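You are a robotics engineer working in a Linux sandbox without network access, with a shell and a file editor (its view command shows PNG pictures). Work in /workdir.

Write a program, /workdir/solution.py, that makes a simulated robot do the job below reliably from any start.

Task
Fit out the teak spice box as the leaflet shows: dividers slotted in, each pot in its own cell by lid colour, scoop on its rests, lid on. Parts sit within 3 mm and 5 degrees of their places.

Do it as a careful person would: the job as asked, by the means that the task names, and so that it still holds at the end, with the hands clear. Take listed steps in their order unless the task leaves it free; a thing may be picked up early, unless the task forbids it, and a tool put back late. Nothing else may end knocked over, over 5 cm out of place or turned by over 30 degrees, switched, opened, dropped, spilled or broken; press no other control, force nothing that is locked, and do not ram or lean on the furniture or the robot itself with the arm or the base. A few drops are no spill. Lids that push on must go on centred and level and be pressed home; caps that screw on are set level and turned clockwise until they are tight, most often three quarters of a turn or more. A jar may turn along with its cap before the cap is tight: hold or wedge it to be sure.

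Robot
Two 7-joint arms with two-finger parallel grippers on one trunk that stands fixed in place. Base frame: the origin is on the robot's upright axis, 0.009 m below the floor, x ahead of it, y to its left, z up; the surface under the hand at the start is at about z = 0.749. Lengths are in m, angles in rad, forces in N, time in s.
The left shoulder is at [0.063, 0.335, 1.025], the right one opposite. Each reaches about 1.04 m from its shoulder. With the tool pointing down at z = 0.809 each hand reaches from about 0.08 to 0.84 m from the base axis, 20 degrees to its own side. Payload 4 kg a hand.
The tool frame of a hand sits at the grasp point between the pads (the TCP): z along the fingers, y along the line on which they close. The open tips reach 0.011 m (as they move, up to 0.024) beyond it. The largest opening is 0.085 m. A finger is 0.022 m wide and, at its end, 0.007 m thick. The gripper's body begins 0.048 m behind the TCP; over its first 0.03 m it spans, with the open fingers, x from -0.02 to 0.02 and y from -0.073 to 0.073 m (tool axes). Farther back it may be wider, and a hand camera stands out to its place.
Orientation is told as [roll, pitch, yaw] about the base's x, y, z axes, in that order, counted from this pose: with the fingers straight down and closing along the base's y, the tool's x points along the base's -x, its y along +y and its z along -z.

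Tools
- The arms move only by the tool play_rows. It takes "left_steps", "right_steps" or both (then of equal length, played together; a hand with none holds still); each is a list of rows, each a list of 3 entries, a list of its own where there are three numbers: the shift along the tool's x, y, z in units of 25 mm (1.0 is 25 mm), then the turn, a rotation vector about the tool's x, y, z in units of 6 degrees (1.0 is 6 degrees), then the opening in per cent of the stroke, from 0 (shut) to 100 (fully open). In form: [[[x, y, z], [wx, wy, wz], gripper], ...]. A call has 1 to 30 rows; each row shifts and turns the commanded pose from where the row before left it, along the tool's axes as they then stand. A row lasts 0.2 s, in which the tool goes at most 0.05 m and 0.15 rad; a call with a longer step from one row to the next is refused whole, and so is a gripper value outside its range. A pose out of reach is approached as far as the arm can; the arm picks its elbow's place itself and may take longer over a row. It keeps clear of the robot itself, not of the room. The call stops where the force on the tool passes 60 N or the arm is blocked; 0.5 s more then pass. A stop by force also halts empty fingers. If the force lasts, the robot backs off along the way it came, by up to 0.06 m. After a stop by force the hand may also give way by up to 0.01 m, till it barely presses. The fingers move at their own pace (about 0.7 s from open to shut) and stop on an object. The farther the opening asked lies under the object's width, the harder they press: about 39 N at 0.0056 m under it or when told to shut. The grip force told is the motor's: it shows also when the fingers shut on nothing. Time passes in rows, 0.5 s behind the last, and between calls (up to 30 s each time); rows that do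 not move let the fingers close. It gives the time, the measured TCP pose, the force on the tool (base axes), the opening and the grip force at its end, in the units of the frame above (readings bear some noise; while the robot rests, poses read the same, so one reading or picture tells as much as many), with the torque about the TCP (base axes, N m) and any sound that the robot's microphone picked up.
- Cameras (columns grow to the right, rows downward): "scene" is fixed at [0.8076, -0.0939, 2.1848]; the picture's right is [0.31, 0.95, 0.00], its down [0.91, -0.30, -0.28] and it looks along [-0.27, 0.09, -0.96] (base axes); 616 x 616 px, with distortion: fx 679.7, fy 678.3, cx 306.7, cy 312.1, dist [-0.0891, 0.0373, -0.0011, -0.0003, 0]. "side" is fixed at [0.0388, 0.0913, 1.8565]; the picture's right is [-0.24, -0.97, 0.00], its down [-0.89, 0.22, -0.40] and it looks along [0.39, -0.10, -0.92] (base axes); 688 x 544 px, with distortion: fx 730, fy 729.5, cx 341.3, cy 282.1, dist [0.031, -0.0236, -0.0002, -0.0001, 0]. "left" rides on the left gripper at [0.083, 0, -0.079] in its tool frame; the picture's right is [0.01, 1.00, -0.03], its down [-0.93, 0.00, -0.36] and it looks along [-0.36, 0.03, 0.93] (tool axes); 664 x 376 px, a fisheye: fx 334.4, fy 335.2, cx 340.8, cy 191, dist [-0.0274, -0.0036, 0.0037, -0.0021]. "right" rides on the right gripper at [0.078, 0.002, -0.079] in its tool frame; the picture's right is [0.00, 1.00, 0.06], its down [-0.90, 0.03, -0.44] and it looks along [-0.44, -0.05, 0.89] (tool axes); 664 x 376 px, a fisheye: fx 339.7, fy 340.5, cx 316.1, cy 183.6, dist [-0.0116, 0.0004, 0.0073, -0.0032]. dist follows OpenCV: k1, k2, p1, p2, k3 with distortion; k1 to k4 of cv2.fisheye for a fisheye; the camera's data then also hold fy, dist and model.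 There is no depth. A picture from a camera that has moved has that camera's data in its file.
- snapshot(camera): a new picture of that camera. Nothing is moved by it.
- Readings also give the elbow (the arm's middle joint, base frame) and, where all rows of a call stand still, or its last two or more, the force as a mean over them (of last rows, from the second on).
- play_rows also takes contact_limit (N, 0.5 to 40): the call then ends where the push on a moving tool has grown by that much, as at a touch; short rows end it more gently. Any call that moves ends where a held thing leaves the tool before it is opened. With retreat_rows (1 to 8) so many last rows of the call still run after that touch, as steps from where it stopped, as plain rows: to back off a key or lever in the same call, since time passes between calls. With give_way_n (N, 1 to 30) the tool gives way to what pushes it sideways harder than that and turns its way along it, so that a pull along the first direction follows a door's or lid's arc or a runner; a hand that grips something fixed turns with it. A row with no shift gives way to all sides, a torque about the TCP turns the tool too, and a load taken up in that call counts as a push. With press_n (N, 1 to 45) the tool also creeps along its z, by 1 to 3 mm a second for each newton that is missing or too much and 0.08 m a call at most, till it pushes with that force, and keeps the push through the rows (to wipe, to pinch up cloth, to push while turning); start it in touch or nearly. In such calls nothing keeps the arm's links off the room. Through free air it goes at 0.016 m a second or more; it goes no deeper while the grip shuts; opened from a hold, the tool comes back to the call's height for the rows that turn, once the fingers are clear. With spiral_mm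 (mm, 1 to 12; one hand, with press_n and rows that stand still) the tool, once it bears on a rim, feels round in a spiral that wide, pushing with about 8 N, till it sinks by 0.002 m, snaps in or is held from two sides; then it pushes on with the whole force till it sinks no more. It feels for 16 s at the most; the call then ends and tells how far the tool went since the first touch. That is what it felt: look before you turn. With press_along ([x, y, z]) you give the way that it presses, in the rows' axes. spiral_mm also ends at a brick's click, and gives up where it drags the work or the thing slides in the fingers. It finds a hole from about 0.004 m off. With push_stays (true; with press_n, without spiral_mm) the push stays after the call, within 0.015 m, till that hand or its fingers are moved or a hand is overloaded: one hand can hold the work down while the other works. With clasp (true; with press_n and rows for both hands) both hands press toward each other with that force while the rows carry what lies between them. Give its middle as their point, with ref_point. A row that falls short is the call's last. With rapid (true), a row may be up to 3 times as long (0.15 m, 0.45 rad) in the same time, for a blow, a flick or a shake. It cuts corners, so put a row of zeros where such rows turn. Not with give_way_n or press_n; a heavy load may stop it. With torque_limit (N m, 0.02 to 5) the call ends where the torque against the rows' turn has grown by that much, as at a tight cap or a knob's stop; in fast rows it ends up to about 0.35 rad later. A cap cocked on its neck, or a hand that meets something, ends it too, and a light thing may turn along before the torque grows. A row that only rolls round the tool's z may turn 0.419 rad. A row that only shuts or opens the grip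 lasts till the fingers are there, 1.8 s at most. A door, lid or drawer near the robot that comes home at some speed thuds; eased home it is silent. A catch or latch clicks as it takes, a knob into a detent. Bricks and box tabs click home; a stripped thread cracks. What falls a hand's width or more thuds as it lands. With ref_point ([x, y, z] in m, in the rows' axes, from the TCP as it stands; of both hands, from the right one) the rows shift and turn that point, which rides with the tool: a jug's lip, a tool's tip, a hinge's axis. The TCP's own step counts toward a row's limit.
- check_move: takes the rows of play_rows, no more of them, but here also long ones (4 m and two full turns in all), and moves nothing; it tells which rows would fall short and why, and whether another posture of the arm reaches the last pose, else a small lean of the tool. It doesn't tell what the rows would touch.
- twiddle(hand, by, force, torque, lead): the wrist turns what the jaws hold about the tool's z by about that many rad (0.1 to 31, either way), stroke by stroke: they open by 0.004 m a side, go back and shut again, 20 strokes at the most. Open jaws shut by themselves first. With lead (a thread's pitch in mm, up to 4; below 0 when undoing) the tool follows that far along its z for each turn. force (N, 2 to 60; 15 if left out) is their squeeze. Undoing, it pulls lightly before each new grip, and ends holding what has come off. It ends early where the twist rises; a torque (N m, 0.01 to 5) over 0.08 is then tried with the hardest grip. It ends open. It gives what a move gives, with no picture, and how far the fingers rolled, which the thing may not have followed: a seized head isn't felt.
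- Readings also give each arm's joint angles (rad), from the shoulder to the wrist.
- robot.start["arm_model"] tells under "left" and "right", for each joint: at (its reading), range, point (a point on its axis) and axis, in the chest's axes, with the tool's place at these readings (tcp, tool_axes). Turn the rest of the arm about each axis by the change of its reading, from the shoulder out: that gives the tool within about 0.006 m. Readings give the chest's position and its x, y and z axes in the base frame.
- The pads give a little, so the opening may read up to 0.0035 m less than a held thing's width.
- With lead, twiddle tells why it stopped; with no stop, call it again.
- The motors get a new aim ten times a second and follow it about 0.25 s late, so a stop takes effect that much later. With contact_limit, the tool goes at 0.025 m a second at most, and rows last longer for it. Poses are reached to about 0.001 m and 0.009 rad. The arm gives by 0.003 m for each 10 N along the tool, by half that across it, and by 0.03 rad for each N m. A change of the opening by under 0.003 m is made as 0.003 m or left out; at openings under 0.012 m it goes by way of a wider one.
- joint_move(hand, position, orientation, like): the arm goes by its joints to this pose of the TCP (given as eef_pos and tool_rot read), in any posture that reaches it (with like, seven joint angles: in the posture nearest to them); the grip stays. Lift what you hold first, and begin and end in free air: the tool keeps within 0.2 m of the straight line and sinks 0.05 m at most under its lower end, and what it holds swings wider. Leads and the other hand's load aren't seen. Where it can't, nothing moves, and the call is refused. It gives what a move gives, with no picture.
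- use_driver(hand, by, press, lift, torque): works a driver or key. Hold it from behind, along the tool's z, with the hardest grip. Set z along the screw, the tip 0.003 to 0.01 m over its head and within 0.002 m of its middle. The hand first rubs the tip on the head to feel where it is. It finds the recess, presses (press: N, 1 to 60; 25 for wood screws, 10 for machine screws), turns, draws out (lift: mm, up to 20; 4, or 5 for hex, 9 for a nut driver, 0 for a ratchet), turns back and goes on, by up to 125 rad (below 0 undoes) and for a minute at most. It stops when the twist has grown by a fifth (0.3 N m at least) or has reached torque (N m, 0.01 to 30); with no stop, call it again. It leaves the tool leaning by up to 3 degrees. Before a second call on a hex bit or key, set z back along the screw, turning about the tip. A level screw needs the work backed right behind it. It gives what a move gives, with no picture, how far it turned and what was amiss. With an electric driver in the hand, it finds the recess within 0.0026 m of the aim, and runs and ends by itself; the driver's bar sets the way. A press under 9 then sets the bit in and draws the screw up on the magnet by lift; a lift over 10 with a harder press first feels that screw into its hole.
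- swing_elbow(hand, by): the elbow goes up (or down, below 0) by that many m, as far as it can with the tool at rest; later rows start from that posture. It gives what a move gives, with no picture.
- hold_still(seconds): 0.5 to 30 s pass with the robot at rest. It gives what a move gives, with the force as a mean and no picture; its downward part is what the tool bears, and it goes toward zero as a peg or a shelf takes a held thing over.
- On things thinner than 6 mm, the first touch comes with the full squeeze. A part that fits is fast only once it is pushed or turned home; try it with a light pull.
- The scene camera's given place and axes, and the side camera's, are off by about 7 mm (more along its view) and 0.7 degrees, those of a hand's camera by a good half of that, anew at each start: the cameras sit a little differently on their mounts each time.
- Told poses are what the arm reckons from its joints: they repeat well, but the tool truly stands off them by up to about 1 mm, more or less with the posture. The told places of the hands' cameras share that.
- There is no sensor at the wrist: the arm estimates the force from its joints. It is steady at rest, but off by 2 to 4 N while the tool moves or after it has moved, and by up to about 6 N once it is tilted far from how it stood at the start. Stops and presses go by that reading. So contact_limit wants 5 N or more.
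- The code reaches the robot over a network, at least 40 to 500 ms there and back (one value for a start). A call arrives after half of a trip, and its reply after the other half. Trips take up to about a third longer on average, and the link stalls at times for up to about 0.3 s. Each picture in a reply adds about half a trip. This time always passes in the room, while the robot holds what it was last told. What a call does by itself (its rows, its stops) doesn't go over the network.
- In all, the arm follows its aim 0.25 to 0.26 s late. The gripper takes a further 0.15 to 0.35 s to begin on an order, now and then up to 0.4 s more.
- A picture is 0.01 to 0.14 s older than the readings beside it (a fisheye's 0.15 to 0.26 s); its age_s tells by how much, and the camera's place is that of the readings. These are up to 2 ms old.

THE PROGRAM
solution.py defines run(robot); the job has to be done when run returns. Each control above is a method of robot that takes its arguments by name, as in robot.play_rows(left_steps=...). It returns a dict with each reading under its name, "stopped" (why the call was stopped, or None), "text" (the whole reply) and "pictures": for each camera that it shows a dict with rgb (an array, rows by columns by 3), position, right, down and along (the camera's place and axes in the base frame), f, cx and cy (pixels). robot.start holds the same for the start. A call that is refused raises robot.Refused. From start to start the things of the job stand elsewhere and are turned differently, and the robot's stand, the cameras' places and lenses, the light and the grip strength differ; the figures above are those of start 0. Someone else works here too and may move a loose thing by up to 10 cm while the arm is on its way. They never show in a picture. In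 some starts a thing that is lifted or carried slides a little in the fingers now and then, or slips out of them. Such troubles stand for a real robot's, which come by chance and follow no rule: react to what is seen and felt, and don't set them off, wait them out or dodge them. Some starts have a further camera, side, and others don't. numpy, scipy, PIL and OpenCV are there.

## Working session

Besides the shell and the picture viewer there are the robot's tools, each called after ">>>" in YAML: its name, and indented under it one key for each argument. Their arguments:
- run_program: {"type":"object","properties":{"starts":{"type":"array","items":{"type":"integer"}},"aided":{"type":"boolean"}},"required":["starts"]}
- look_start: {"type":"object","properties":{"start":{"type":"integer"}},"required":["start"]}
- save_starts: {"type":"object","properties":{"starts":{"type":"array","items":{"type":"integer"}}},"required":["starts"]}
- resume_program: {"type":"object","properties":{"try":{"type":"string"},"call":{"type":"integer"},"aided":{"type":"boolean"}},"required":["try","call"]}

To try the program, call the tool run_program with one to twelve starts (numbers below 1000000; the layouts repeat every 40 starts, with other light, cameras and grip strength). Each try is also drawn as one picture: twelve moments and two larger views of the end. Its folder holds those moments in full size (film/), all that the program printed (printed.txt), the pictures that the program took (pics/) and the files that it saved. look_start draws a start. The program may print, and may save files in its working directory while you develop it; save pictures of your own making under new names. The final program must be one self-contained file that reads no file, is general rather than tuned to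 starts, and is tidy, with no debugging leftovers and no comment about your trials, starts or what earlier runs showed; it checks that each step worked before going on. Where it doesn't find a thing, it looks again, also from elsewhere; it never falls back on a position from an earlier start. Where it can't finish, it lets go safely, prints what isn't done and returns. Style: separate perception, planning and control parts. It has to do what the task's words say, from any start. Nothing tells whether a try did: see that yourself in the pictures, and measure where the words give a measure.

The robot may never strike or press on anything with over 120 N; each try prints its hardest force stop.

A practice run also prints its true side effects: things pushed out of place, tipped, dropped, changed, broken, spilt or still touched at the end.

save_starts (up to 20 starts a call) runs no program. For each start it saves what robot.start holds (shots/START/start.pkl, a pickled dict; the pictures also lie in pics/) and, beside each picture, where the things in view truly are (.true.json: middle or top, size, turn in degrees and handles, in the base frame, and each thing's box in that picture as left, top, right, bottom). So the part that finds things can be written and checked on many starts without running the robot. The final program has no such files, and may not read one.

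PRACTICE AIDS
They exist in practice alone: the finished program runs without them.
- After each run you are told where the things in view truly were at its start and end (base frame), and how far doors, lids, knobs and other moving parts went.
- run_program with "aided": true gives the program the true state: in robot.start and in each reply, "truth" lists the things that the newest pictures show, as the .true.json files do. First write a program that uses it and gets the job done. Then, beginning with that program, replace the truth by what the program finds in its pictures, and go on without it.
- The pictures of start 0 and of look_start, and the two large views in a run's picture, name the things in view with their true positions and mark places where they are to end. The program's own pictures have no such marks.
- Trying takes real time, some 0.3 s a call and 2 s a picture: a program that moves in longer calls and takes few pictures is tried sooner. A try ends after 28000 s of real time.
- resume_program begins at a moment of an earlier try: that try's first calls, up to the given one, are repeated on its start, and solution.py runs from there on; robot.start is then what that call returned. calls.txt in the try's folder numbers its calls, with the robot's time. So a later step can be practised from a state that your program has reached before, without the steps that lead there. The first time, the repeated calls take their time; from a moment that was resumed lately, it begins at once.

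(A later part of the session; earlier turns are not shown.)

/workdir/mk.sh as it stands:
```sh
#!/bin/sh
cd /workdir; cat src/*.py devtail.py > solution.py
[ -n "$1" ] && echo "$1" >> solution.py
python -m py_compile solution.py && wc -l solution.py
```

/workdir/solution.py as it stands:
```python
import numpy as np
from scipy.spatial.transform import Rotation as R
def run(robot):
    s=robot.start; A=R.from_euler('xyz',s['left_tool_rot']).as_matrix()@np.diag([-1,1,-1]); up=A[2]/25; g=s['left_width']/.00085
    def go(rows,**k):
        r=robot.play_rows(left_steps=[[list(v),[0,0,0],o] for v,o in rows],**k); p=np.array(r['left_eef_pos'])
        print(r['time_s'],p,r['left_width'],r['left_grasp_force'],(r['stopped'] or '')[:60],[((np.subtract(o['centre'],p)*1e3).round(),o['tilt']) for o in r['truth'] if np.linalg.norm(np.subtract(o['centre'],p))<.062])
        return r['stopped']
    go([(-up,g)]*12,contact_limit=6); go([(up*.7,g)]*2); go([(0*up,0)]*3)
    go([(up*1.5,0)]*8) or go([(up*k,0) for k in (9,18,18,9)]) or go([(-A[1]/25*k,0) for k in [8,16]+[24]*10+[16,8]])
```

```bash
cd /workdir && ./mk.sh && wc -l src/*.py devtail.py && cat src/a_geometry.py src/b_shapes.py
```

```text
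1737 solution.py
  146 src/a_geometry.py
  211 src/b_shapes.py
   66 src/c_view.py
  197 src/d_fit.py
  195 src/e_scene.py
  190 src/f_reach.py
  163 src/g_plan.py
  120 src/h_hand.py
  346 src/i_job.py
  103 devtail.py
 1737 total
import itertools
import math
from dataclasses import dataclass, field, replace

import cv2
import numpy as np
from scipy.ndimage import gaussian_filter1d
from scipy.optimize import linear_sum_assignment
from scipy.spatial.transform import Rotation

MM = 0.001
DEG = math.pi / 180
EX, EY, EZ = np.eye(3)


# ======================================================================================
# Geometry: poses are 4 x 4 matrices
# ======================================================================================

def pose(position=(0, 0, 0), axes=np.eye(3)):
    out = np.eye(4)
    out[:3, :3], out[:3, 3] = axes, position
    return out


def rotation(vector):
    return cv2.Rodrigues(np.array(vector, float))[0]


def rotation_vector(matrix):
    return Rotation.from_matrix(matrix[:3, :3]).as_rotvec()


def turned(vector):
    return pose(axes=rotation(vector))


def inverse(frame):
    return np.linalg.inv(frame)


def carry(frame, points):
    return np.asarray(points, float) @ frame[:3, :3].T + frame[:3, 3]


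def nudged(frame, change):
    """The frame shifted by change[:3] and turned about its origin by change[3:6], in outer axes."""
    return pose(frame[:3, 3] + change[:3], rotation(change[3:6]) @ frame[:3, :3])


def difference(frame, origin):
    """The change that nudges origin to frame."""
    return np.r_[frame[:3, 3] - origin[:3, 3], rotation_vector(frame[:3, :3] @ origin[:3, :3].T)]


def separation(first, second):
    change = difference(first, second)
    return length(change[:3]), length(change[3:])


def raised(frame, height):
    return pose(height * EZ) @ frame


def at_height(frame, height):
    return raised(frame, height - frame[2, 3])


def length(vectors):
    return np.linalg.norm(vectors, axis=-1)


def unit(vectors):
    return vectors / (length(vectors)[..., None] + 1e-12)


def heading(vector):
    return math.atan2(vector[1], vector[0])


def lean(frame):
    return math.acos(np.clip(frame[2, 2], -1, 1))


def swing(source, target):
    """The shortest turn from one direction to another, as a rotation vector."""
    axis = np.cross(source, target)
    return unit(axis) * math.atan2(length(axis), np.dot(source, target))


class Solids:
    """Boxes and cylinders (round about their own z), each given as (pose, half sizes, round)."""

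    def __init__(self, items=()):
        self.items = list(items)
        self.frames = np.array([item[0] for item in self.items]).reshape(-1, 4, 4)
        self.half = np.array([item[1] for item in self.items]).reshape(-1, 1, 3)
        self.round = np.array([item[2] for item in self.items], bool).reshape(-1, 1)

    def __add__(self, other):
        return Solids(self.items + other.items)

    def placed(self, frame, scale=1.0):
        return Solids((frame @ pose(own[:3, 3] * scale, own[:3, :3]), half * scale, is_round)
                      for own, half, is_round in self.items)

    def near(self, point, radius):
        gaps = length(self.frames[:, :3, 3] - point) - length(self.half[:, 0])
        return Solids(itertools.compress(self.items, gaps < radius))

    def skin(self):
        """Points on the solids' surfaces."""
        found = []
        for frame, half, is_round in self.items:
            counts = np.clip(np.ceil(half / (2.5 * MM)), 2, 7).astype(int)
            grid = np.stack(np.meshgrid(*[np.linspace(-1, 1, count) for count in counts]), -1).reshape(-1, 3)
            grid = grid[np.abs(grid).max(1) == 1]
            if is_round:
                grid[:, :2] = unit(grid[:, :2]) * np.abs(grid[:, :2]).max(1, keepdims=True)
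            found.append(carry(frame, grid * half))
        return np.vstack(found)

    def _local(self, points):
        return (np.reshape(points, (1, -1, 3)) - self.frames[:, None, :3, 3]) @ self.frames[:, :3, :3]

    def distance(self, points):
        """From each point to the nearest solid; below zero inside one."""
        local = self._local(points)
        excess = np.abs(local) - self.half
        excess[..., 0] = np.where(self.round, length(local[..., :2]) - self.half[..., 0], excess[..., 0])
        excess[..., 1] = np.where(self.round, -1.0, excess[..., 1])
        return (length(np.maximum(excess, 0)) + np.minimum(excess.max(-1), 0)).min(0, initial=1.0)

    def hide(self, eye, points, margin):
        """Which points the solids, grown by the margin, hide from the eye."""
        start, half = self._local(eye), self.half + margin
        way = self._local(points) - start + 1e-12
        enter = (-np.sign(way) * half - start) / way
        leave = (np.sign(way) * half - start) / way
        square = (way[..., :2] ** 2).sum(-1)
        middle = -(way * start)[..., :2].sum(-1) / square
        spread = middle ** 2 - ((start[..., :2] ** 2).sum(-1) - half[..., 0] ** 2) / square
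        spread = np.where(self.round, np.sqrt(np.maximum(spread, 0)), np.inf)
        enter = np.maximum(np.maximum(enter.max(-1), middle - spread), 0)
        leave = np.minimum(np.minimum(leave.min(-1), middle + spread), 1)
        return (enter < leave).any(0)


# ======================================================================================
# Shapes of the parts (mm at scale 1; x away from the robot, y to its left, z up)
# ======================================================================================

PITCH = 62.0                    # from cell to cell
GRID_X = 16.45                  # middle of the cells
FLOOR, LEDGE, RIM = 10.9, 32.1, 43.0
TROUGH_X, SCOOP_AXIS_Z = -96.4, 44.2
POT_HEIGHT, POT_RADIUS, CAP_FOOT, CAP_RADIUS = 63.0, 26.0, 44.9, 20.25
DIVIDER_HEIGHT, DIVIDER_HALF = 30.0, 2.65
HANDLE_RADIUS, BOWL_RADIUS = 6.45, 11.1
LID_HEIGHT, KNOB_TOP, KNOB_RADIUS = 48.0, 73.5, 13.2
MAT = 7.8 * MM                  # thickness of the mats on which the parts wait
SIGNS = (1, -1)
ALONG_Y = turned(-90 * DEG * EX)


@dataclass(eq=False)
class Shape:
    kind: str
    solids: Solids
    edges: np.ndarray           # rows of (middle, half extent) of short pieces of edge
    core: np.ndarray            # a line of such pieces through its inside
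    barrels: list = field(default_factory=list)     # (pose, radius, from, to, pieces) of round sides

    def edges_from(self, eye):
        """The edges, with the outlines that the round sides show to this eye."""
        found = [self.edges]
        for frame, radius, low, high, pieces in self.barrels:
            local = carry(inverse(frame), eye) / MM
            spread = math.acos(min(1.0, radius / (length(local[:2]) + 1e-9)))
            for sign in SIGNS if spread > 0.5 else ():
                foot = rotation((heading(local) + sign * spread) * EZ)[:, 0] * radius
                found.append(line(carry(frame, foot + low * EZ), carry(frame, foot + high * EZ), pieces))
        return np.vstack(found)


def block(xs, ys, zs):
    low, high = np.array([xs, ys, zs], float).T * MM
    return pose((low + high) / 2), np.abs(high - low) / 2, False


def drum(radius, low, high, frame=np.eye(4)):
    return frame @ pose((low + high) / 2 * MM * EZ), np.array([radius, radius, (high - low) / 2]) * MM, True


def line(start, end, pieces):
    start, span = np.multiply(start, MM), np.subtract(end, start) * MM
    shares = (np.arange(pieces)[:, None] + 0.5) / pieces
    return np.c_[start + span * shares, np.tile(0.35 * span / pieces, (pieces, 1))]


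def ring(radius, height, pieces):
    angles = np.arange(pieces) * 2 * math.pi / pieces
    spokes = np.c_[np.cos(angles), np.sin(angles), 0 * angles] * radius
    return np.c_[spokes + height * EZ, np.cross(EZ, spokes) * 0.09] * MM


def rectangle(half_x, half_y, height, pieces):
    corners = [(half_x, half_y), (-half_x, half_y), (-half_x, -half_y), (half_x, -half_y)]
    return np.vstack([line((*corners[i - 1], height), (*corners[i], height), pieces) for i in range(4)])


def box_shape():
    side, back, wall, trough, front, groove = 121.35, 106.8, -73.9, -82.6, -110.2, 3.25
    solids = [block((-125.3, 125.3), (-140, 140), (0, FLOOR)), block((trough, wall), (-side, side), (0, RIM))]
    edges = [rectangle(125.3, 139.9, LEDGE, 8), rectangle(125.3, 139.9, 2.9, 8), rectangle(117.3, 131.9, LEDGE, 6)]
    for sign, inner in zip(SIGNS, (back, front)):
        solids += [block((inner, sign * 116), (-130.5, 130.5), (0, RIM)),
                   block((-116, 116), (sign * side, sign * 130.5), (0, RIM)),
                   block((inner, sign * 125.3), (-140, 140), (0, LEDGE)),
                   block((-125.3, 125.3), (sign * side, sign * 140), (0, LEDGE)),
                   block((front, trough), (sign * 26.7, sign * 33.3), (0, 40))]
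        edges += [line((x, sign * 40, RIM), (x, sign * 118, RIM), 4) for x in (front, trough)]
        edges += [line((front, sign * side, RIM), (trough, sign * side, RIM), 2)]
        for z in (RIM, FLOOR):
            edges += [line((x - 25, sign * side, z), (x + 25, sign * side, z), 3)
                      for x in GRID_X + PITCH * np.arange(-1, 2)]
            edges += [line((x, y - 25, z), (x, y + 25, z), 3)
                      for x in (back, wall) for y in sign * PITCH * np.array([0.5, 1.5])]
        lips = [(x, y + sign * groove) for x in (back, wall) for y in (-PITCH, 0, PITCH)]
        lips += [(GRID_X + x + sign * groove, y) for x in (-PITCH / 2, PITCH / 2) for y in (-side, side)]
        edges += [line((*lip, FLOOR + 4), (*lip, RIM - 5), 2) for lip in lips]
        edges += [line((x - 2.5, sign * y, 45.2), (x + 2.5, sign * y, 45.2), 1)
                  for x in (front + 3, trough - 3) for y in (26.7, 33.3)]
    return Shape("box", Solids(solids), np.vstack(edges), line((0, -130, 5), (0, 130, 5), 9))


def divider_shape(kind, half, notches, notched_edge):
    face, edges = DIVIDER_HALF, []
    for z in (0, DIVIDER_HEIGHT):
        cuts = sorted([-half, half] + [y + 4.5 * sign for y in notches for sign in SIGNS if z == notched_edge])
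        edges += [line((x, start, z), (x, end, z), round((end - start) / 14))
                  for x in (-face, face) for start, end in zip(cuts[::2], cuts[1::2])]
        edges += [line((-face, y, z), (face, y, z), 2 if abs(y) == half else 1) for y in cuts]
    for x, sign in itertools.product((-face, face), SIGNS):
        edges.append(line((x, sign * half, 3), (x, sign * half, DIVIDER_HEIGHT), 2))
        edges += [line((x, y + sign * 3.2, 15), (x, y + sign * 3.2, 3 + 0.8 * notched_edge), 1) for y in notches]
    solids = Solids([block((-face, face), (-half, half), (0, DIVIDER_HEIGHT))])
    return Shape(kind, solids, np.vstack(edges), line((0, -half, 15), (0, half, 15), 20))


def pot_shape():
    edges = [ring(19.5, POT_HEIGHT, 32), ring(CAP_RADIUS, CAP_FOOT, 24), ring(25.5, 35.4, 28), ring(25.3, 3.3, 24)]
    solids = Solids([drum(CAP_RADIUS, 35.3, POT_HEIGHT), drum(25.3, 2.5, 35.3)])
    barrels = [(pose(), CAP_RADIUS, CAP_FOOT, POT_HEIGHT, 2), (pose(), 25.4, 4, 34, 3)]
    return Shape("pot", solids, np.vstack(edges), line((0, 0, 0), (0, 0, POT_HEIGHT), 7), barrels)


def chain(points):
    return np.vstack([line(start, end, 1) for start, end in zip(points, points[1:])])


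def scoop_shape():
    lip, butt, inner, mouth = -66.0, 64.4, 9.0, 20.0
    arc = np.array([(math.cos(angle), 0, math.sin(angle)) for angle in np.linspace(0, math.pi, 13)])
    edges = [chain(lip * EY - BOWL_RADIUS * arc[::2]), chain(inner * arc + (lip + mouth * arc[:, 2:]) * EY),
             chain(3.7 * arc[::3] + butt * EY)]
    solids = [drum(HANDLE_RADIUS, -45, 61, ALONG_Y), drum(BOWL_RADIUS, -45.7, -44.2, ALONG_Y),
              block((-5, 5), (lip, -45), (1 - BOWL_RADIUS, -inner))]
    for sign in SIGNS:
        edges += [line((sign * 7, -38.7, 0), (sign * 10.3, -43.2, 0), 2), line((sign * 6, 62, 0), (sign * 4, 64, 0), 1)]
        solids.append(block((sign * inner, sign * BOWL_RADIUS), (lip, -45), (-6, 0)))
    barrels = [(ALONG_Y, HANDLE_RADIUS, -36, 60, 12), (ALONG_Y, BOWL_RADIUS, -60, -46, 3)]
    return Shape("scoop", Solids(solids), np.vstack(edges), line((0, -65, 0), (0, 65, 0), 9), barrels)


def lid_shape():
    edges = [rectangle(x, y, z, 11) for x, y in ((126.0, 141.0), (118.95, 133.8)) for z in (0, LID_HEIGHT)]
    solids = [block((-119, 119), (-12.7, 12.7), (45, 47.8)), drum(KNOB_RADIUS, 52, KNOB_TOP)]
    for sign in SIGNS:
        edges.append(line((-118, sign * 12.7, 47.8), (118, sign * 12.7, 47.8), 14))
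        solids += [block((sign * 118.95, sign * 126), (-141, 141), (0, LID_HEIGHT)),
                   block((-126, 126), (sign * 133.8, sign * 141), (0, LID_HEIGHT))]
    return Shape("lid", Solids(solids), np.vstack(edges), line((-126, 0, 46), (126, 0, 46), 9))


def leaflet_shape():
    """The sheet, with x upward on it, and the outline of its drawing of the filled box."""
    sheet = [(0, 211, 0), (0, -211, 0), (300.5, -211, 0), (300.5, 211, 0)]
    drawing = [(158.8, -21.8, 0), (151.5, -86.1, 0), (98.2, -78.7, 0), (105.8, -14.4, 0)]
    edges = [line(corners[i - 1], corners[i], pieces) for corners, pieces in ((sheet, 12), (drawing, 4))
             for i in range(4)]
    solids = Solids([block((0, 300), (-211, 211), (-30, -1))])
    return Shape("leaflet", solids, np.vstack(edges), line((0, 0, 0), (300, 0, 0), 5))


BOX, POT, SCOOP, LID, LEAFLET = box_shape(), pot_shape(), scoop_shape(), lid_shape(), leaflet_shape()
SHORT = divider_shape("short divider", 93.6, (-PITCH / 2, PITCH / 2), DIVIDER_HEIGHT)
LONG = divider_shape("long divider", 124.6, (-PITCH, 0, PITCH), 0)
DIVIDERS = (SHORT, LONG)
KIT = {LID: 1, POT: 12, LONG: 2, SHORT: 3, SCOOP: 1}

LID_COLOURS = {"black": (68, 66, 66), "blue": (68, 108, 185), "brown": (132, 90, 64), "green": (65, 135, 68),
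               "grey": (165, 163, 163), "orange": (235, 128, 42), "pink": (232, 158, 175), "purple": (120, 78, 152),
               "red": (205, 52, 48), "teal": (52, 145, 145), "white": (240, 238, 238), "yellow": (240, 210, 45)}


@dataclass(eq=False)
class Thing:
    shape: Shape
    frame: np.ndarray
    scale: float
    colour: np.ndarray = None
    label: str = ""

    @property
    def middle(self):
        return self.core().mean(0)

    def core(self):
        return carry(self.frame, self.shape.core[:, :3] * self.scale)

    def solids(self):
        return self.shape.solids.placed(self.frame, self.scale)

    def points(self, local_mm):
        return carry(self.frame, np.multiply(local_mm, MM * self.scale))


def solids_of(things):
    return Solids(item for thing in things for item in thing.solids().items)


STROKE = 0.085
FINGERS_DOWN = np.diag([-1.0, 1.0, -1.0])


def tool_axes(angles):
    return Rotation.from_euler("xyz", angles).as_matrix() @ FINGERS_DOWN


def tip_reach(opening):
    """How far the finger tips stand beyond the TCP; they swing on links."""
    return math.sqrt(0.0575 ** 2 - (opening / 2 - 0.0057) ** 2) - 0.033


def finger_solids(opening):
    inner, tip, solids = opening / 2 / MM, tip_reach(opening) / MM, []
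    for sign in SIGNS:
        solids += [block((-11, 11), (sign * inner, sign * (inner + 7)), (tip - 38, tip)),
                   block((-9, 9), (sign * inner, sign * (inner + 12.5)), (tip - 38, tip - 10)),
                   block((-17, 17), (sign * inner, sign * (inner + 32)), (-48, tip - 38))]
    return Solids(solids)


WRIST_SOLIDS = Solids([block((-20, 20), (-73, 73), (-78, -48)), drum(45, -330, -78),
                       block((40, 105), (-25, 25), (-115, -65))])
OPEN_HAND = (WRIST_SOLIDS + finger_solids(STROKE)).skin()[::3]
```

```bash
cd /workdir && cat src/c_view.py src/d_fit.py
```

```text
# ======================================================================================
# Perception: pictures
# ======================================================================================

def camera_frame(picture):
    left, _, right = np.linalg.svd(np.array([picture["right"], picture["down"], picture["along"]], float).T)
    return pose(picture["position"], left @ right)


class View:
    """A picture with its camera's pose and lens, and the parts of the robot that stand in its way."""

    def __init__(self, picture, camera, blockers, correction):
        self.camera, self.blockers = camera, blockers
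        self.rgb = np.asarray(picture["rgb"], np.float32)
        self.frame = camera_frame(picture) @ correction
        self.focal = np.array([picture["f"], picture.get("fy", picture["f"])])
        self.centre = np.array([picture["cx"], picture["cy"]])
        self.fisheye = picture.get("model") == "fisheye"
        self.distortion = np.array(picture.get("dist", np.zeros(5)))

    @property
    def eye(self):
        return self.frame[:3, 3]

    def lens(self, local):
        """Pixels of points given in the camera's own axes."""
        x, y, z = np.moveaxis(local, -1, 0)
        k = self.distortion
        if self.fisheye:
            radius = np.hypot(x, y) + 1e-12
            angle = np.arctan2(radius, z)
            gain = angle * np.polyval([k[3], k[2], k[1], k[0], 1], np.minimum(angle ** 2, 1.7)) / radius
            across, down = x * gain, y * gain
        else:
            x, y = x / np.maximum(z, 1e-3), y / np.maximum(z, 1e-3)
            square = np.minimum(x * x + y * y, 1.0)
            gain = np.polyval([k[4], k[1], k[0], 1], square)
            across = x * gain + 2 * k[2] * x * y + k[3] * (square + 2 * x * x)
            down = y * gain + k[2] * (square + 2 * y * y) + 2 * k[3] * x * y
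        return np.stack([across, down], -1) * self.focal + self.centre

    def pixels(self, points):
        return self.lens(carry(inverse(self.frame), points))

    def holds(self, pixels, border=5):
        inside = ((pixels > border) & (pixels < np.array(self.rgb.shape[1::-1]) - 1 - border)).all(-1)
        return inside & (length((pixels - self.centre) / self.focal) < 0.97)

    def sees(self, points, others=Solids()):
        return self.holds(self.pixels(points)) & ~(self.blockers + others).hide(self.eye, points, 0.5 * MM)

    def colours(self, pixels, interpolation=cv2.INTER_LINEAR):
        grid = np.atleast_3d(pixels.reshape(len(pixels), -1, 2)).astype(np.float32)
        found = cv2.remap(self.rgb, grid, None, interpolation, borderMode=cv2.BORDER_REPLICATE)
        return found.reshape(pixels.shape[:-1] + (3,))

    def flattened(self, points):
        """The picture laid on a grid of points, and where on the grid it tells something."""
        pixels = self.pixels(points)
        coarse = points[::6, ::6]
        hidden = self.blockers.hide(self.eye, coarse, 3 * MM).reshape(coarse.shape[:2])
        hidden = hidden.repeat(6, 0).repeat(6, 1)[:points.shape[0], :points.shape[1]]
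        return self.colours(pixels), self.holds(pixels) & ~hidden


# ======================================================================================
# Perception: laying the shapes' edges on the edges in pictures
# ======================================================================================

class Play:
    """A freedom that things or views share: spreads of shift and turn (in own axes, about a pivot) and of size."""

    def __init__(self, members, shift, turn, size=0.0, pivot=np.eye(4)):
        self.members, self.pivot, self.used = members, pivot, np.zeros(7)
        self.spread = np.r_[np.broadcast_to(shift, 3) * MM, np.broadcast_to(turn, 3) * DEG, size]

    def slopes(self, member, points, pull):
        if member not in self.members:
            return np.zeros((len(points), 7))
        pivot = member.frame @ self.pivot
        arm, pull = carry(inverse(pivot), points), pull @ pivot[:3, :3]
        return np.c_[pull, np.cross(arm, pull), (arm * pull).sum(1)] * self.spread

    def use(self, change):
        self.used += change
        step = change * self.spread
        for member in self.members:
            member.frame = member.frame @ self.pivot @ nudged(pose(), step) @ inverse(self.pivot)
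            if step[6]:
                member.scale *= 1 + step[6]


def visible_edges(thing, view, others):
    edges = thing.shape.edges_from(carry(inverse(thing.frame), view.eye) / thing.scale) * thing.scale
    points, extents = carry(thing.frame, edges[:, :3]), edges[:, 3:] @ thing.frame[:3, :3].T
    seen = view.sees(points, others) & ~thing.solids().hide(view.eye, points, -0.3 * MM)
    return points[seen], extents[seen]


class Trace:
    """For each visible piece of a thing's edges, the picture's edges beside it: offsets in pixels and strengths."""

    PEAKS = 8

    def __init__(self, thing, view, points, extents, plays, reach):
        self.thing, self.view, self.points, self.extents = thing, view, points, extents
        centres = view.pixels(points)
        alongs = view.pixels(points + extents) - centres
        normals = unit(alongs)[:, ::-1] * [1, -1]
        pull = ((view.pixels(points + 1e-5 * np.eye(3)[:, None]) - centres) * normals).sum(-1).T / 1e-5
        self.slopes = np.hstack([play.slopes(thing, points, pull) - play.slopes(view, points, pull) for play in plays])
        self.offsets, self.strengths = self._peaks(centres, alongs, normals, reach)
        gaps = centres[None] - centres[:, None]
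        across = np.abs((gaps * normals[:, None]).sum(-1))
        distinct = length(np.cross(points[None] - points[:, None], unit(extents)[:, None])) > 1.5 * MM
        crowded = (np.abs(normals @ normals.T) > 0.95) & (length(gaps) < 14) & (across < 3.5) & distinct
        self.blur = np.where(crowded.any(1), 2.0, 1.0)

    def _peaks(self, centres, alongs, normals, reach):
        steps = np.arange(-reach - 2, reach + 2.1, 0.5)
        strip = steps[:, None, None] * normals[:, None, None] + np.linspace(-1, 1, 5)[:, None] * alongs[:, None, None]
        profile = self.view.colours(centres[:, None, None] + strip, cv2.INTER_CUBIC).mean(2)
        contrast, slope = (2 * length(gaussian_filter1d(levels, 1.2, axis=1, order=1))
                           for levels in (profile, np.abs(profile) ** 1.5))     # edges blur partly in linear light
        before, here, after = slope[:, :-2], slope[:, 1:-1], slope[:, 2:]
        offsets = steps[1:-1] + np.clip(0.25 * (before - after) / np.minimum(before - 2 * here + after, -1e-6), -1, 1)
        strengths = ((here >= before) & (here > after)) * (contrast ** 2 / (contrast ** 2 + 3 * contrast + 16))[:, 1:-1]
        strengths[:, :2] = strengths[:, -2:] = 0
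        best = np.argsort(-strengths, 1)[:, :self.PEAKS]
        return np.take_along_axis(offsets, best, 1), np.take_along_axis(strengths, best, 1)


class Match:
    """The traces of things in views as one linear problem in the plays."""

    WORTH = 2.0     # of a piece of edge that is found, against the use of the plays

    def __init__(self, things, views, plays, others, reach):
        self.plays, self.traces = plays, []
        for thing, view in itertools.product(things, views):
            in_the_way = solids_of(other for other in {*things, *others} if other is not thing)
            points, extents = visible_edges(thing, view, in_the_way)
            if len(points):
                self.traces.append(Trace(thing, view, points, extents, plays, reach))
        self.used = np.concatenate([play.used for play in plays])
        self.change = np.zeros(len(self.used))
        if self.traces:
            self.slopes, self.offsets, self.strengths, self.blur = (
                np.concatenate([getattr(trace, name) for trace in self.traces]).astype(np.float32)
                for name in ("slopes", "offsets", "strengths", "blur"))

    @staticmethod
    def _agreement(trace, changes, width):
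        misses = trace.offsets - (changes.astype(np.float32) @ trace.slopes.T)[..., None]
        return trace.strengths * np.exp(-0.5 * np.minimum((misses / (width * trace.blur[:, None])) ** 2, 50))

    def _score(self, changes, width):
        found = self._agreement(self, changes, width).max(-1) / self.blur
        return self.WORTH * found.sum(-1) - 0.5 * ((changes + self.used) ** 2).sum(-1)

    def _improved(self, changes, width):
        agreement = self._agreement(self, changes, width)
        aims = self.offsets[np.arange(len(self.offsets)), agreement.argmax(-1)]
        weighted = self.slopes.T * (self.WORTH * agreement.max(-1) / (width * self.blur) ** 2)[:, None].astype(float)
        self.information = weighted @ self.slopes + np.eye(len(self.used))
        return np.linalg.solve(self.information, weighted @ aims[..., None] - self.used[:, None])[..., 0]

    def solve(self, widths, guesses=0):
        if not self.traces:
            return
        changes = np.vstack([self.change, np.random.default_rng(0).normal(0, 1.1, (guesses, len(self.used)))])
        for width in widths:
            kept = min(40, (2 * len(changes) + 1) // 3)
            changes = self._improved(changes[np.argsort(-self._score(changes, width))[:kept]], width)
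        self.change = changes[self._score(changes, widths[-1]).argmax()]
        for play, change in zip(self.plays, self.change.reshape(-1, 7)):
            play.use(change)

    def found(self, thing, view=None):
        """How well each visible piece of the thing's edges is found, from 0 to 1."""
        return np.concatenate([[]] + [self._agreement(trace, self.change, 0.8).max(-1) for trace in self.traces
                                      if trace.thing is thing and view in (None, trace.view)])

    def support(self, thing, view=None):
        found = self.found(thing, view)
        return found.sum() / (len(found) + 3)


def fit(things, views, plays, others=(), reach=12):
    """Uses the plays so that the things' edges, now up to reach pixels off, lie on those in the views."""
    while reach > 3:
        widths = np.geomspace(max(2.0, reach / 6), max(1.0, reach / 20), 7)
        Match(things, views, plays, others, reach).solve(widths, guesses=600)
        reach = 10 if reach > 20 else 3
    for widths in ((1.5, 1.2, 1.0, 0.8), (0.8, 0.7, 0.6, 0.6)):
        match = Match(things, views, plays, others, 3)
        match.solve(widths)
    return match


def outline(thing):
    """The edges by which a thing is sought from above, as points from its origin and extents."""
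    edges = thing.shape.edges_from(10 * thing.frame[2, :3]) * thing.scale
    points, extents = edges[:, :3] @ thing.frame[:3, :3].T, edges[:, 3:] @ thing.frame[:3, :3].T
    hidden = thing.solids().hide(thing.middle + 100 * EZ, points + thing.frame[:3, 3], -0.3 * MM)
    kept = ~hidden & (np.abs(unit(extents)[:, 2]) < 0.9)
    if thing.shape is POT and lean(thing.frame) < 0.1:
        kept &= points[:, 2] > points[:, 2].max() - MM
    return points[kept], extents[kept]


class Chart:
    """The edges that views show on level planes round a centre, for sweeping a shape over them."""

    def __init__(self, views, centre, half, cell):
        self.views, self.cell, self.levels = views, cell, {}
        self.count = np.ceil(np.broadcast_to(half, 2) / cell).astype(int)
        self.corner = centre[:2] - self.count * cell
        self.grid = self.corner + np.moveaxis(np.indices(2 * self.count + 1), 0, -1) * cell

    def edges(self, height):
        """At each cell the strength of an edge, as a vector at twice the angle of its normal."""
        if height not in self.levels:
            total, seen_by = 0.0, 0.0
            for view in self.views:
                image, seen = view.flattened(np.dstack([self.grid, np.full(self.grid.shape[:2], height)]))
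                along_x, along_y = (cv2.Sobel(image, -1, dx, 1 - dx) / 8 for dx in (0, 1))
                doubled = np.dstack([(along_x ** 2 - along_y ** 2).sum(-1), (2 * along_x * along_y).sum(-1)])
                size = length(doubled)
                total += doubled * (seen / (size + 12 * np.sqrt(size) + 30))[..., None]
                seen_by += seen
            mean = (total / np.maximum(seen_by, 0.7 * len(self.views))[..., None]).astype(np.float32)
            self.levels[height] = mean - 0.7 * cv2.blur(mean, (13, 13))
        return self.levels[height]

    def sweep(self, thing, turns, count, apart):
        """The best places for the thing at its height, turned by any of the angles: a list of (score, thing)."""
        points, extents = outline(thing)
        margin = math.ceil(length(points).max() / self.cell) + 1
        heights = np.round((points[:, 2] + thing.frame[2, 3]) / (2 * MM)) * 2 * MM
        planes = {height: np.pad(np.moveaxis(self.edges(height), -1, 0), ((0, 0), (margin, margin), (margin, margin)))
                  for height in set(heights)}
        rows, columns = self.grid.shape[:2]
        best, best_turn = np.full((rows, columns), -1.0, np.float32), np.zeros((rows, columns))
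        for turn in turns:
            cells = np.round(points @ rotation(turn * EZ)[:2].T / self.cell).astype(int) + margin
            angles = 2 * (np.arctan2(extents[:, 1], extents[:, 0]) + turn)
            score = np.zeros((rows, columns), np.float32)
            for (row, column), angle, height in zip(cells, angles, heights):
                for plane, share in zip(planes[height], (-math.cos(angle), -math.sin(angle))):
                    cv2.scaleAdd(plane[row:row + rows, column:column + columns], share / len(cells), score, score)
            best_turn[score > best] = turn
            best = np.maximum(best, score)
        found = []
        for _ in range(count):
            cell = np.unravel_index(best.argmax(), best.shape)
            frame = pose([*self.grid[cell], thing.frame[2, 3]], rotation(best_turn[cell] * EZ) @ thing.frame[:3, :3])
            found.append((float(best[cell]), replace(thing, frame=frame)))
            best[length((self.grid - self.grid[cell]) @ frame[:2, :2] / apart) < 1] = -1
        return found
```

```bash
cd /workdir && cat src/e_scene.py
```

```text
# ======================================================================================
# Perception: the things on the table
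# ======================================================================================

TABLE_GUESS = 0.742
SURE = {BOX: 0.48, POT: 0.48, SHORT: 0.6, LONG: 0.6, SCOOP: 0.48, LID: 0.5, LEAFLET: 0.65}     # least support


def resting_play(thing, shift, turn, tilt):
    """The freedom of a thing that lies on something, in level axes through the top of its core."""
    core = thing.core()
    top = core[core[:, 2] > core[:, 2].max() - 3 * MM].mean(0)
    level = pose(top, rotation(heading(np.cross(thing.frame[:3, 1], EZ)) * EZ))
    return Play([thing], shift, (*np.broadcast_to(tilt, 2), turn), pivot=inverse(thing.frame) @ level)


def find_box(views, centre, half):
    """The box as the best of the views shows it, its size still rough; or None."""
    found = []
    for view in views:
        chart = Chart([view], centre, half, 3 * MM)
        guesses = [chart.sweep(Thing(BOX, pose(TABLE_GUESS * EZ), scale), np.arange(-36, 37, 3) * DEG, 1, 0.03)[0]
                   for scale in np.arange(0.82, 1.08, 0.035)]
        score, box = max(guesses, key=lambda guess: guess[0])
        if fit([box], [view], [Play([box], (4, 4, 2), (0, 0, 1.5), 0.02)]).support(box) > SURE[BOX]:
            found.append((score, box))
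    return max(found, key=lambda guess: guess[0])[1] if found else None


def calibrate(box, views):
    """Fits the box and its size together with how each camera really sits. Gives the cameras' corrections, or None."""
    mounts = {camera: Play([view for view in views if view.camera == camera], (4, 4, 15), 0.5)
              for camera in sorted({view.camera for view in views})}
    plays = [Play([box], 15, (0.02, 0.02, 3), 0.05), *mounts.values()]
    for view in views:
        told = view.frame
        fit([box], [view], [Play([view], (7, 7, 12), 0.5)], reach=round(8 / length(view.eye - box.middle)))
        plays.append(Play([view], 0.3, 0.05))
        plays[-1].used[:6] = difference(inverse(told) @ view.frame, pose()) / plays[-1].spread[:6]
    for _ in range(2):
        match = fit([box], views, plays, reach=3)
    strays = [length(play.used) for play in plays[1 + len(mounts):]]
    if min(match.support(box, view) for view in views) < 0.8 * SURE[BOX] or max(strays) > 8:
        return None
    return {camera: nudged(pose(), play.used * play.spread) for camera, play in mounts.items()}


def name_colours(colours):
    """Gives each colour a lid colour of its own. Also tells how far the worst one is off."""
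    colours, known = np.array(colours), np.array(list(LID_COLOURS.values()), float)
    if len(colours) > 8:
        colours = (colours - colours.mean(0)) / colours.std(0) * known.std(0) + known.mean(0)
    gaps = colours[:, None] - known
    costs = length(gaps - 0.6 * gaps.mean(-1, keepdims=True))
    rows, columns = linear_sum_assignment(costs ** 2)
    return [list(LID_COLOURS)[column] for column in columns], costs[rows, columns].max()


def colour_at(points, views, others=Solids()):
    """The colour that the views mostly show at the points; the brighter views may hold glare and count less."""
    seen = [(view, view.sees(points, others)) for view in views]
    enough = max(mask.sum() for _, mask in seen) / 2
    found = [np.median(view.colours(view.pixels(points[mask])), 0) for view, mask in seen if mask.sum() > enough]
    return np.mean(sorted(found, key=min)[:(len(found) + 1) // 2], 0) if found else np.full(3, 128.0)


class Scene:
    """What is known of the box, the leaflet and the parts."""

    def __init__(self, box):
        self.box, self.leaflet, self.parts = box, None, []

    @property
    def table(self):
        return self.box.frame[2, 3]

    def others(self, thing=None):
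        return [other for other in (self.box, self.leaflet, *self.parts) if other not in (None, thing)]

    def of_shape(self, shape):
        return [part for part in self.parts if part.shape is shape]

    def missing(self):
        return {shape: count - len(self.of_shape(shape)) for shape, count in KIT.items()
                if count > len(self.of_shape(shape))}

    def is_in_box(self, part):
        return bool((np.abs(carry(inverse(self.box.frame), part.middle)[:2]) < 0.122 * self.box.scale).all())

    def move_box(self, frame, held=None):
        """Takes the box to be at the frame, with all that lies in it."""
        for part in self.parts:
            if part is not held and self.is_in_box(part):
                part.frame = frame @ inverse(self.box.frame) @ part.frame
        self.box.frame = frame

    def landmark(self, fitted):
        """The box as one thing with the top edges of the dividers that are fitted at these places."""
        edges, solids = [BOX.edges], BOX.solids
        for place in fitted:
            frame = twins(pose(np.multiply(place.position, MM)), place.shape)[0]
            tops = place.shape.edges[place.shape.edges[:, 2] > (DIVIDER_HEIGHT - 1) * MM]
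            edges.append(np.c_[carry(frame, tops[:, :3]), tops[:, 3:] @ frame[:3, :3].T])
            solids += place.shape.solids.placed(frame)
        return replace(self.box, shape=replace(BOX, edges=np.vstack(edges), solids=solids))

    def find_leaflet(self, views):
        chart = Chart(views, self.box.middle + 0.25 * EX, (0.3, 0.48), 3 * MM)
        standing = Thing(LEAFLET, pose((self.table + 5 * MM) * EZ, rotation(-60 * DEG * EY)), 1.0)
        for _, leaflet in chart.sweep(standing, np.arange(-36, 37, 2) * DEG, 4, (0.015, 0.03)):
            if fit([leaflet], views, [Play([leaflet], 6, 2, 0.005)], reach=16).support(leaflet) > SURE[LEAFLET]:
                self.leaflet = leaflet
                return True
        return False

    def read_leaflet(self, view):
        """The lid colours of the filled box in the leaflet: rows from the back, each from the right; or None."""
        lids = [np.array([146.4, -74.0, 0]) + np.array([[-12.41, 1.86], [1.86, 13.92], [0, 0]]) @ cell
                for cell in itertools.product(range(3), range(4))]
        spots = [self.leaflet.points(lid + ring(1.5, 0, 8)[:, :3] / MM) for lid in lids]
        names, worst = name_colours([colour_at(spot, [view]) for spot in spots])
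        return names if worst < 50 and view.sees(np.vstack(spots)).all() else None

    def track(self, thing, views, shift=(2.5, 2.5, 0.5)):
        """Brings a resting thing's pose up to date. Tells whether it is there; None if the views don't show."""
        trial = replace(thing)
        tilt = {POT: 1.5, SHORT: (0.3, 1.5), LONG: (0.3, 1.5), SCOOP: 0.3, LID: 0.3, BOX: 0.02}[thing.shape]
        if thing.shape is POT:
            fit([trial], views, [resting_play(trial, shift, 1.0, 2.0)], self.others(thing), reach=16)
            if lean(trial.frame) < 2.5 * DEG:
                trial.frame, tilt = pose(trial.middle - POT_HEIGHT / 2 * trial.scale * MM * EZ), 0.05
        match = fit([trial], views, [resting_play(trial, shift, 1.0, tilt)], self.others(thing), reach=16)
        if len(match.found(trial)) < 12:
            return None
        if match.support(trial) < 0.9 * SURE[thing.shape]:
            return False
        if thing is self.box:
            self.move_box(trial.frame)
        thing.frame = trial.frame
        return True

    def seek_box(self, views):
        chart = Chart(views, self.box.middle, 0.34, 3 * MM)
        for _, box in chart.sweep(self.box, np.arange(-45, 46, 3) * DEG, 3, 0.03):
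            if fit([box], views, [Play([box], (4, 4, 0.3), (0, 0, 1.5))]).support(box) > 0.7 * SURE[BOX]:
                self.move_box(box.frame)
                return bool(self.track(self.box, views))
        return False

    def seek(self, shapes, views, centre, half, fallen):
        """Looks round the centre for missing parts of the shapes, standing as they came or also fallen over."""
        chart = Chart(views, centre, half, 1.5 * MM)
        for shape in shapes:
            wanted = self.missing().get(shape, 0)
            found = [self._examine(part, views) for part in self._guesses(chart, shape, wanted, fallen) if wanted]
            for support, part in sorted(found, key=lambda item: -item[0]):
                if shape in self.missing() and support > SURE[shape] and not self._is_taken(part):
                    self._add(part, views)

    def _guesses(self, chart, shape, wanted, fallen):
        size = self.box.scale * MM
        rests = [pose((MAT + (15.7 * size if shape is SCOOP else 0)) * EZ)]
        if fallen:
            lying = {POT: [pose(POT_RADIUS * size * EZ, rotation(90 * DEG * EY))], SCOOP: [pose(8.5 * size * EZ)],
                     LID: []}.get(shape, [pose(DIVIDER_HALF * size * EZ, rotation(90 * DEG * EY))])
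            rests += [raised(rests[0], -MAT)] + [raised(rest, height) for rest in lying for height in (0, MAT)]
        step = {POT: 8, LID: 3, SCOOP: 2}.get(shape, 1.2)
        apart = {POT: 0.025, LID: 0.05, SCOOP: (0.008, 0.03)}.get(shape, (0.005, 0.06))
        for rest in rests if wanted else ():
            span = 180 if fallen or shape is SCOOP else 45
            turns = [0] if shape is POT and lean(rest) < 0.1 else np.arange(-span, span, step) * DEG
            for _, part in chart.sweep(Thing(shape, raised(rest, self.table), self.box.scale), turns, wanted + 4, apart):
                yield part

    def _examine(self, part, views):
        if self._is_taken(part):
            return 0.0, part
        shift, tilt = {POT: ((2, 2, 3), 6), LID: (2.5, 0.8), SCOOP: ((2, 5, 0.4), 0.4)}.get(part.shape, ((2, 5, 2), (1, 2)))
        play = resting_play(part, shift, 4 if part.shape is POT else 1, tilt)
        return fit([part], views, [play], self.others(), reach=10).support(part), part

    def _is_taken(self, part):
        return (solids_of(self.others(part)).distance(part.core()) < 1.5 * MM).mean() > 0.35

    def _add(self, part, views):
        self.parts.append(part)
        if part.shape is POT:
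            rings = [(13, 64), (17, 64)] if lean(part.frame) < 0.8 else [(21.2, 50), (21.2, 58)]
            points = part.points(np.vstack([ring(*size, 24) for size in rings])[:, :3] / MM)
            part.colour = colour_at(points, views, solids_of(self.others()))
            pots = self.of_shape(POT)
            for pot, name in zip(pots, name_colours([pot.colour for pot in pots])[0]):
                pot.label = name
```

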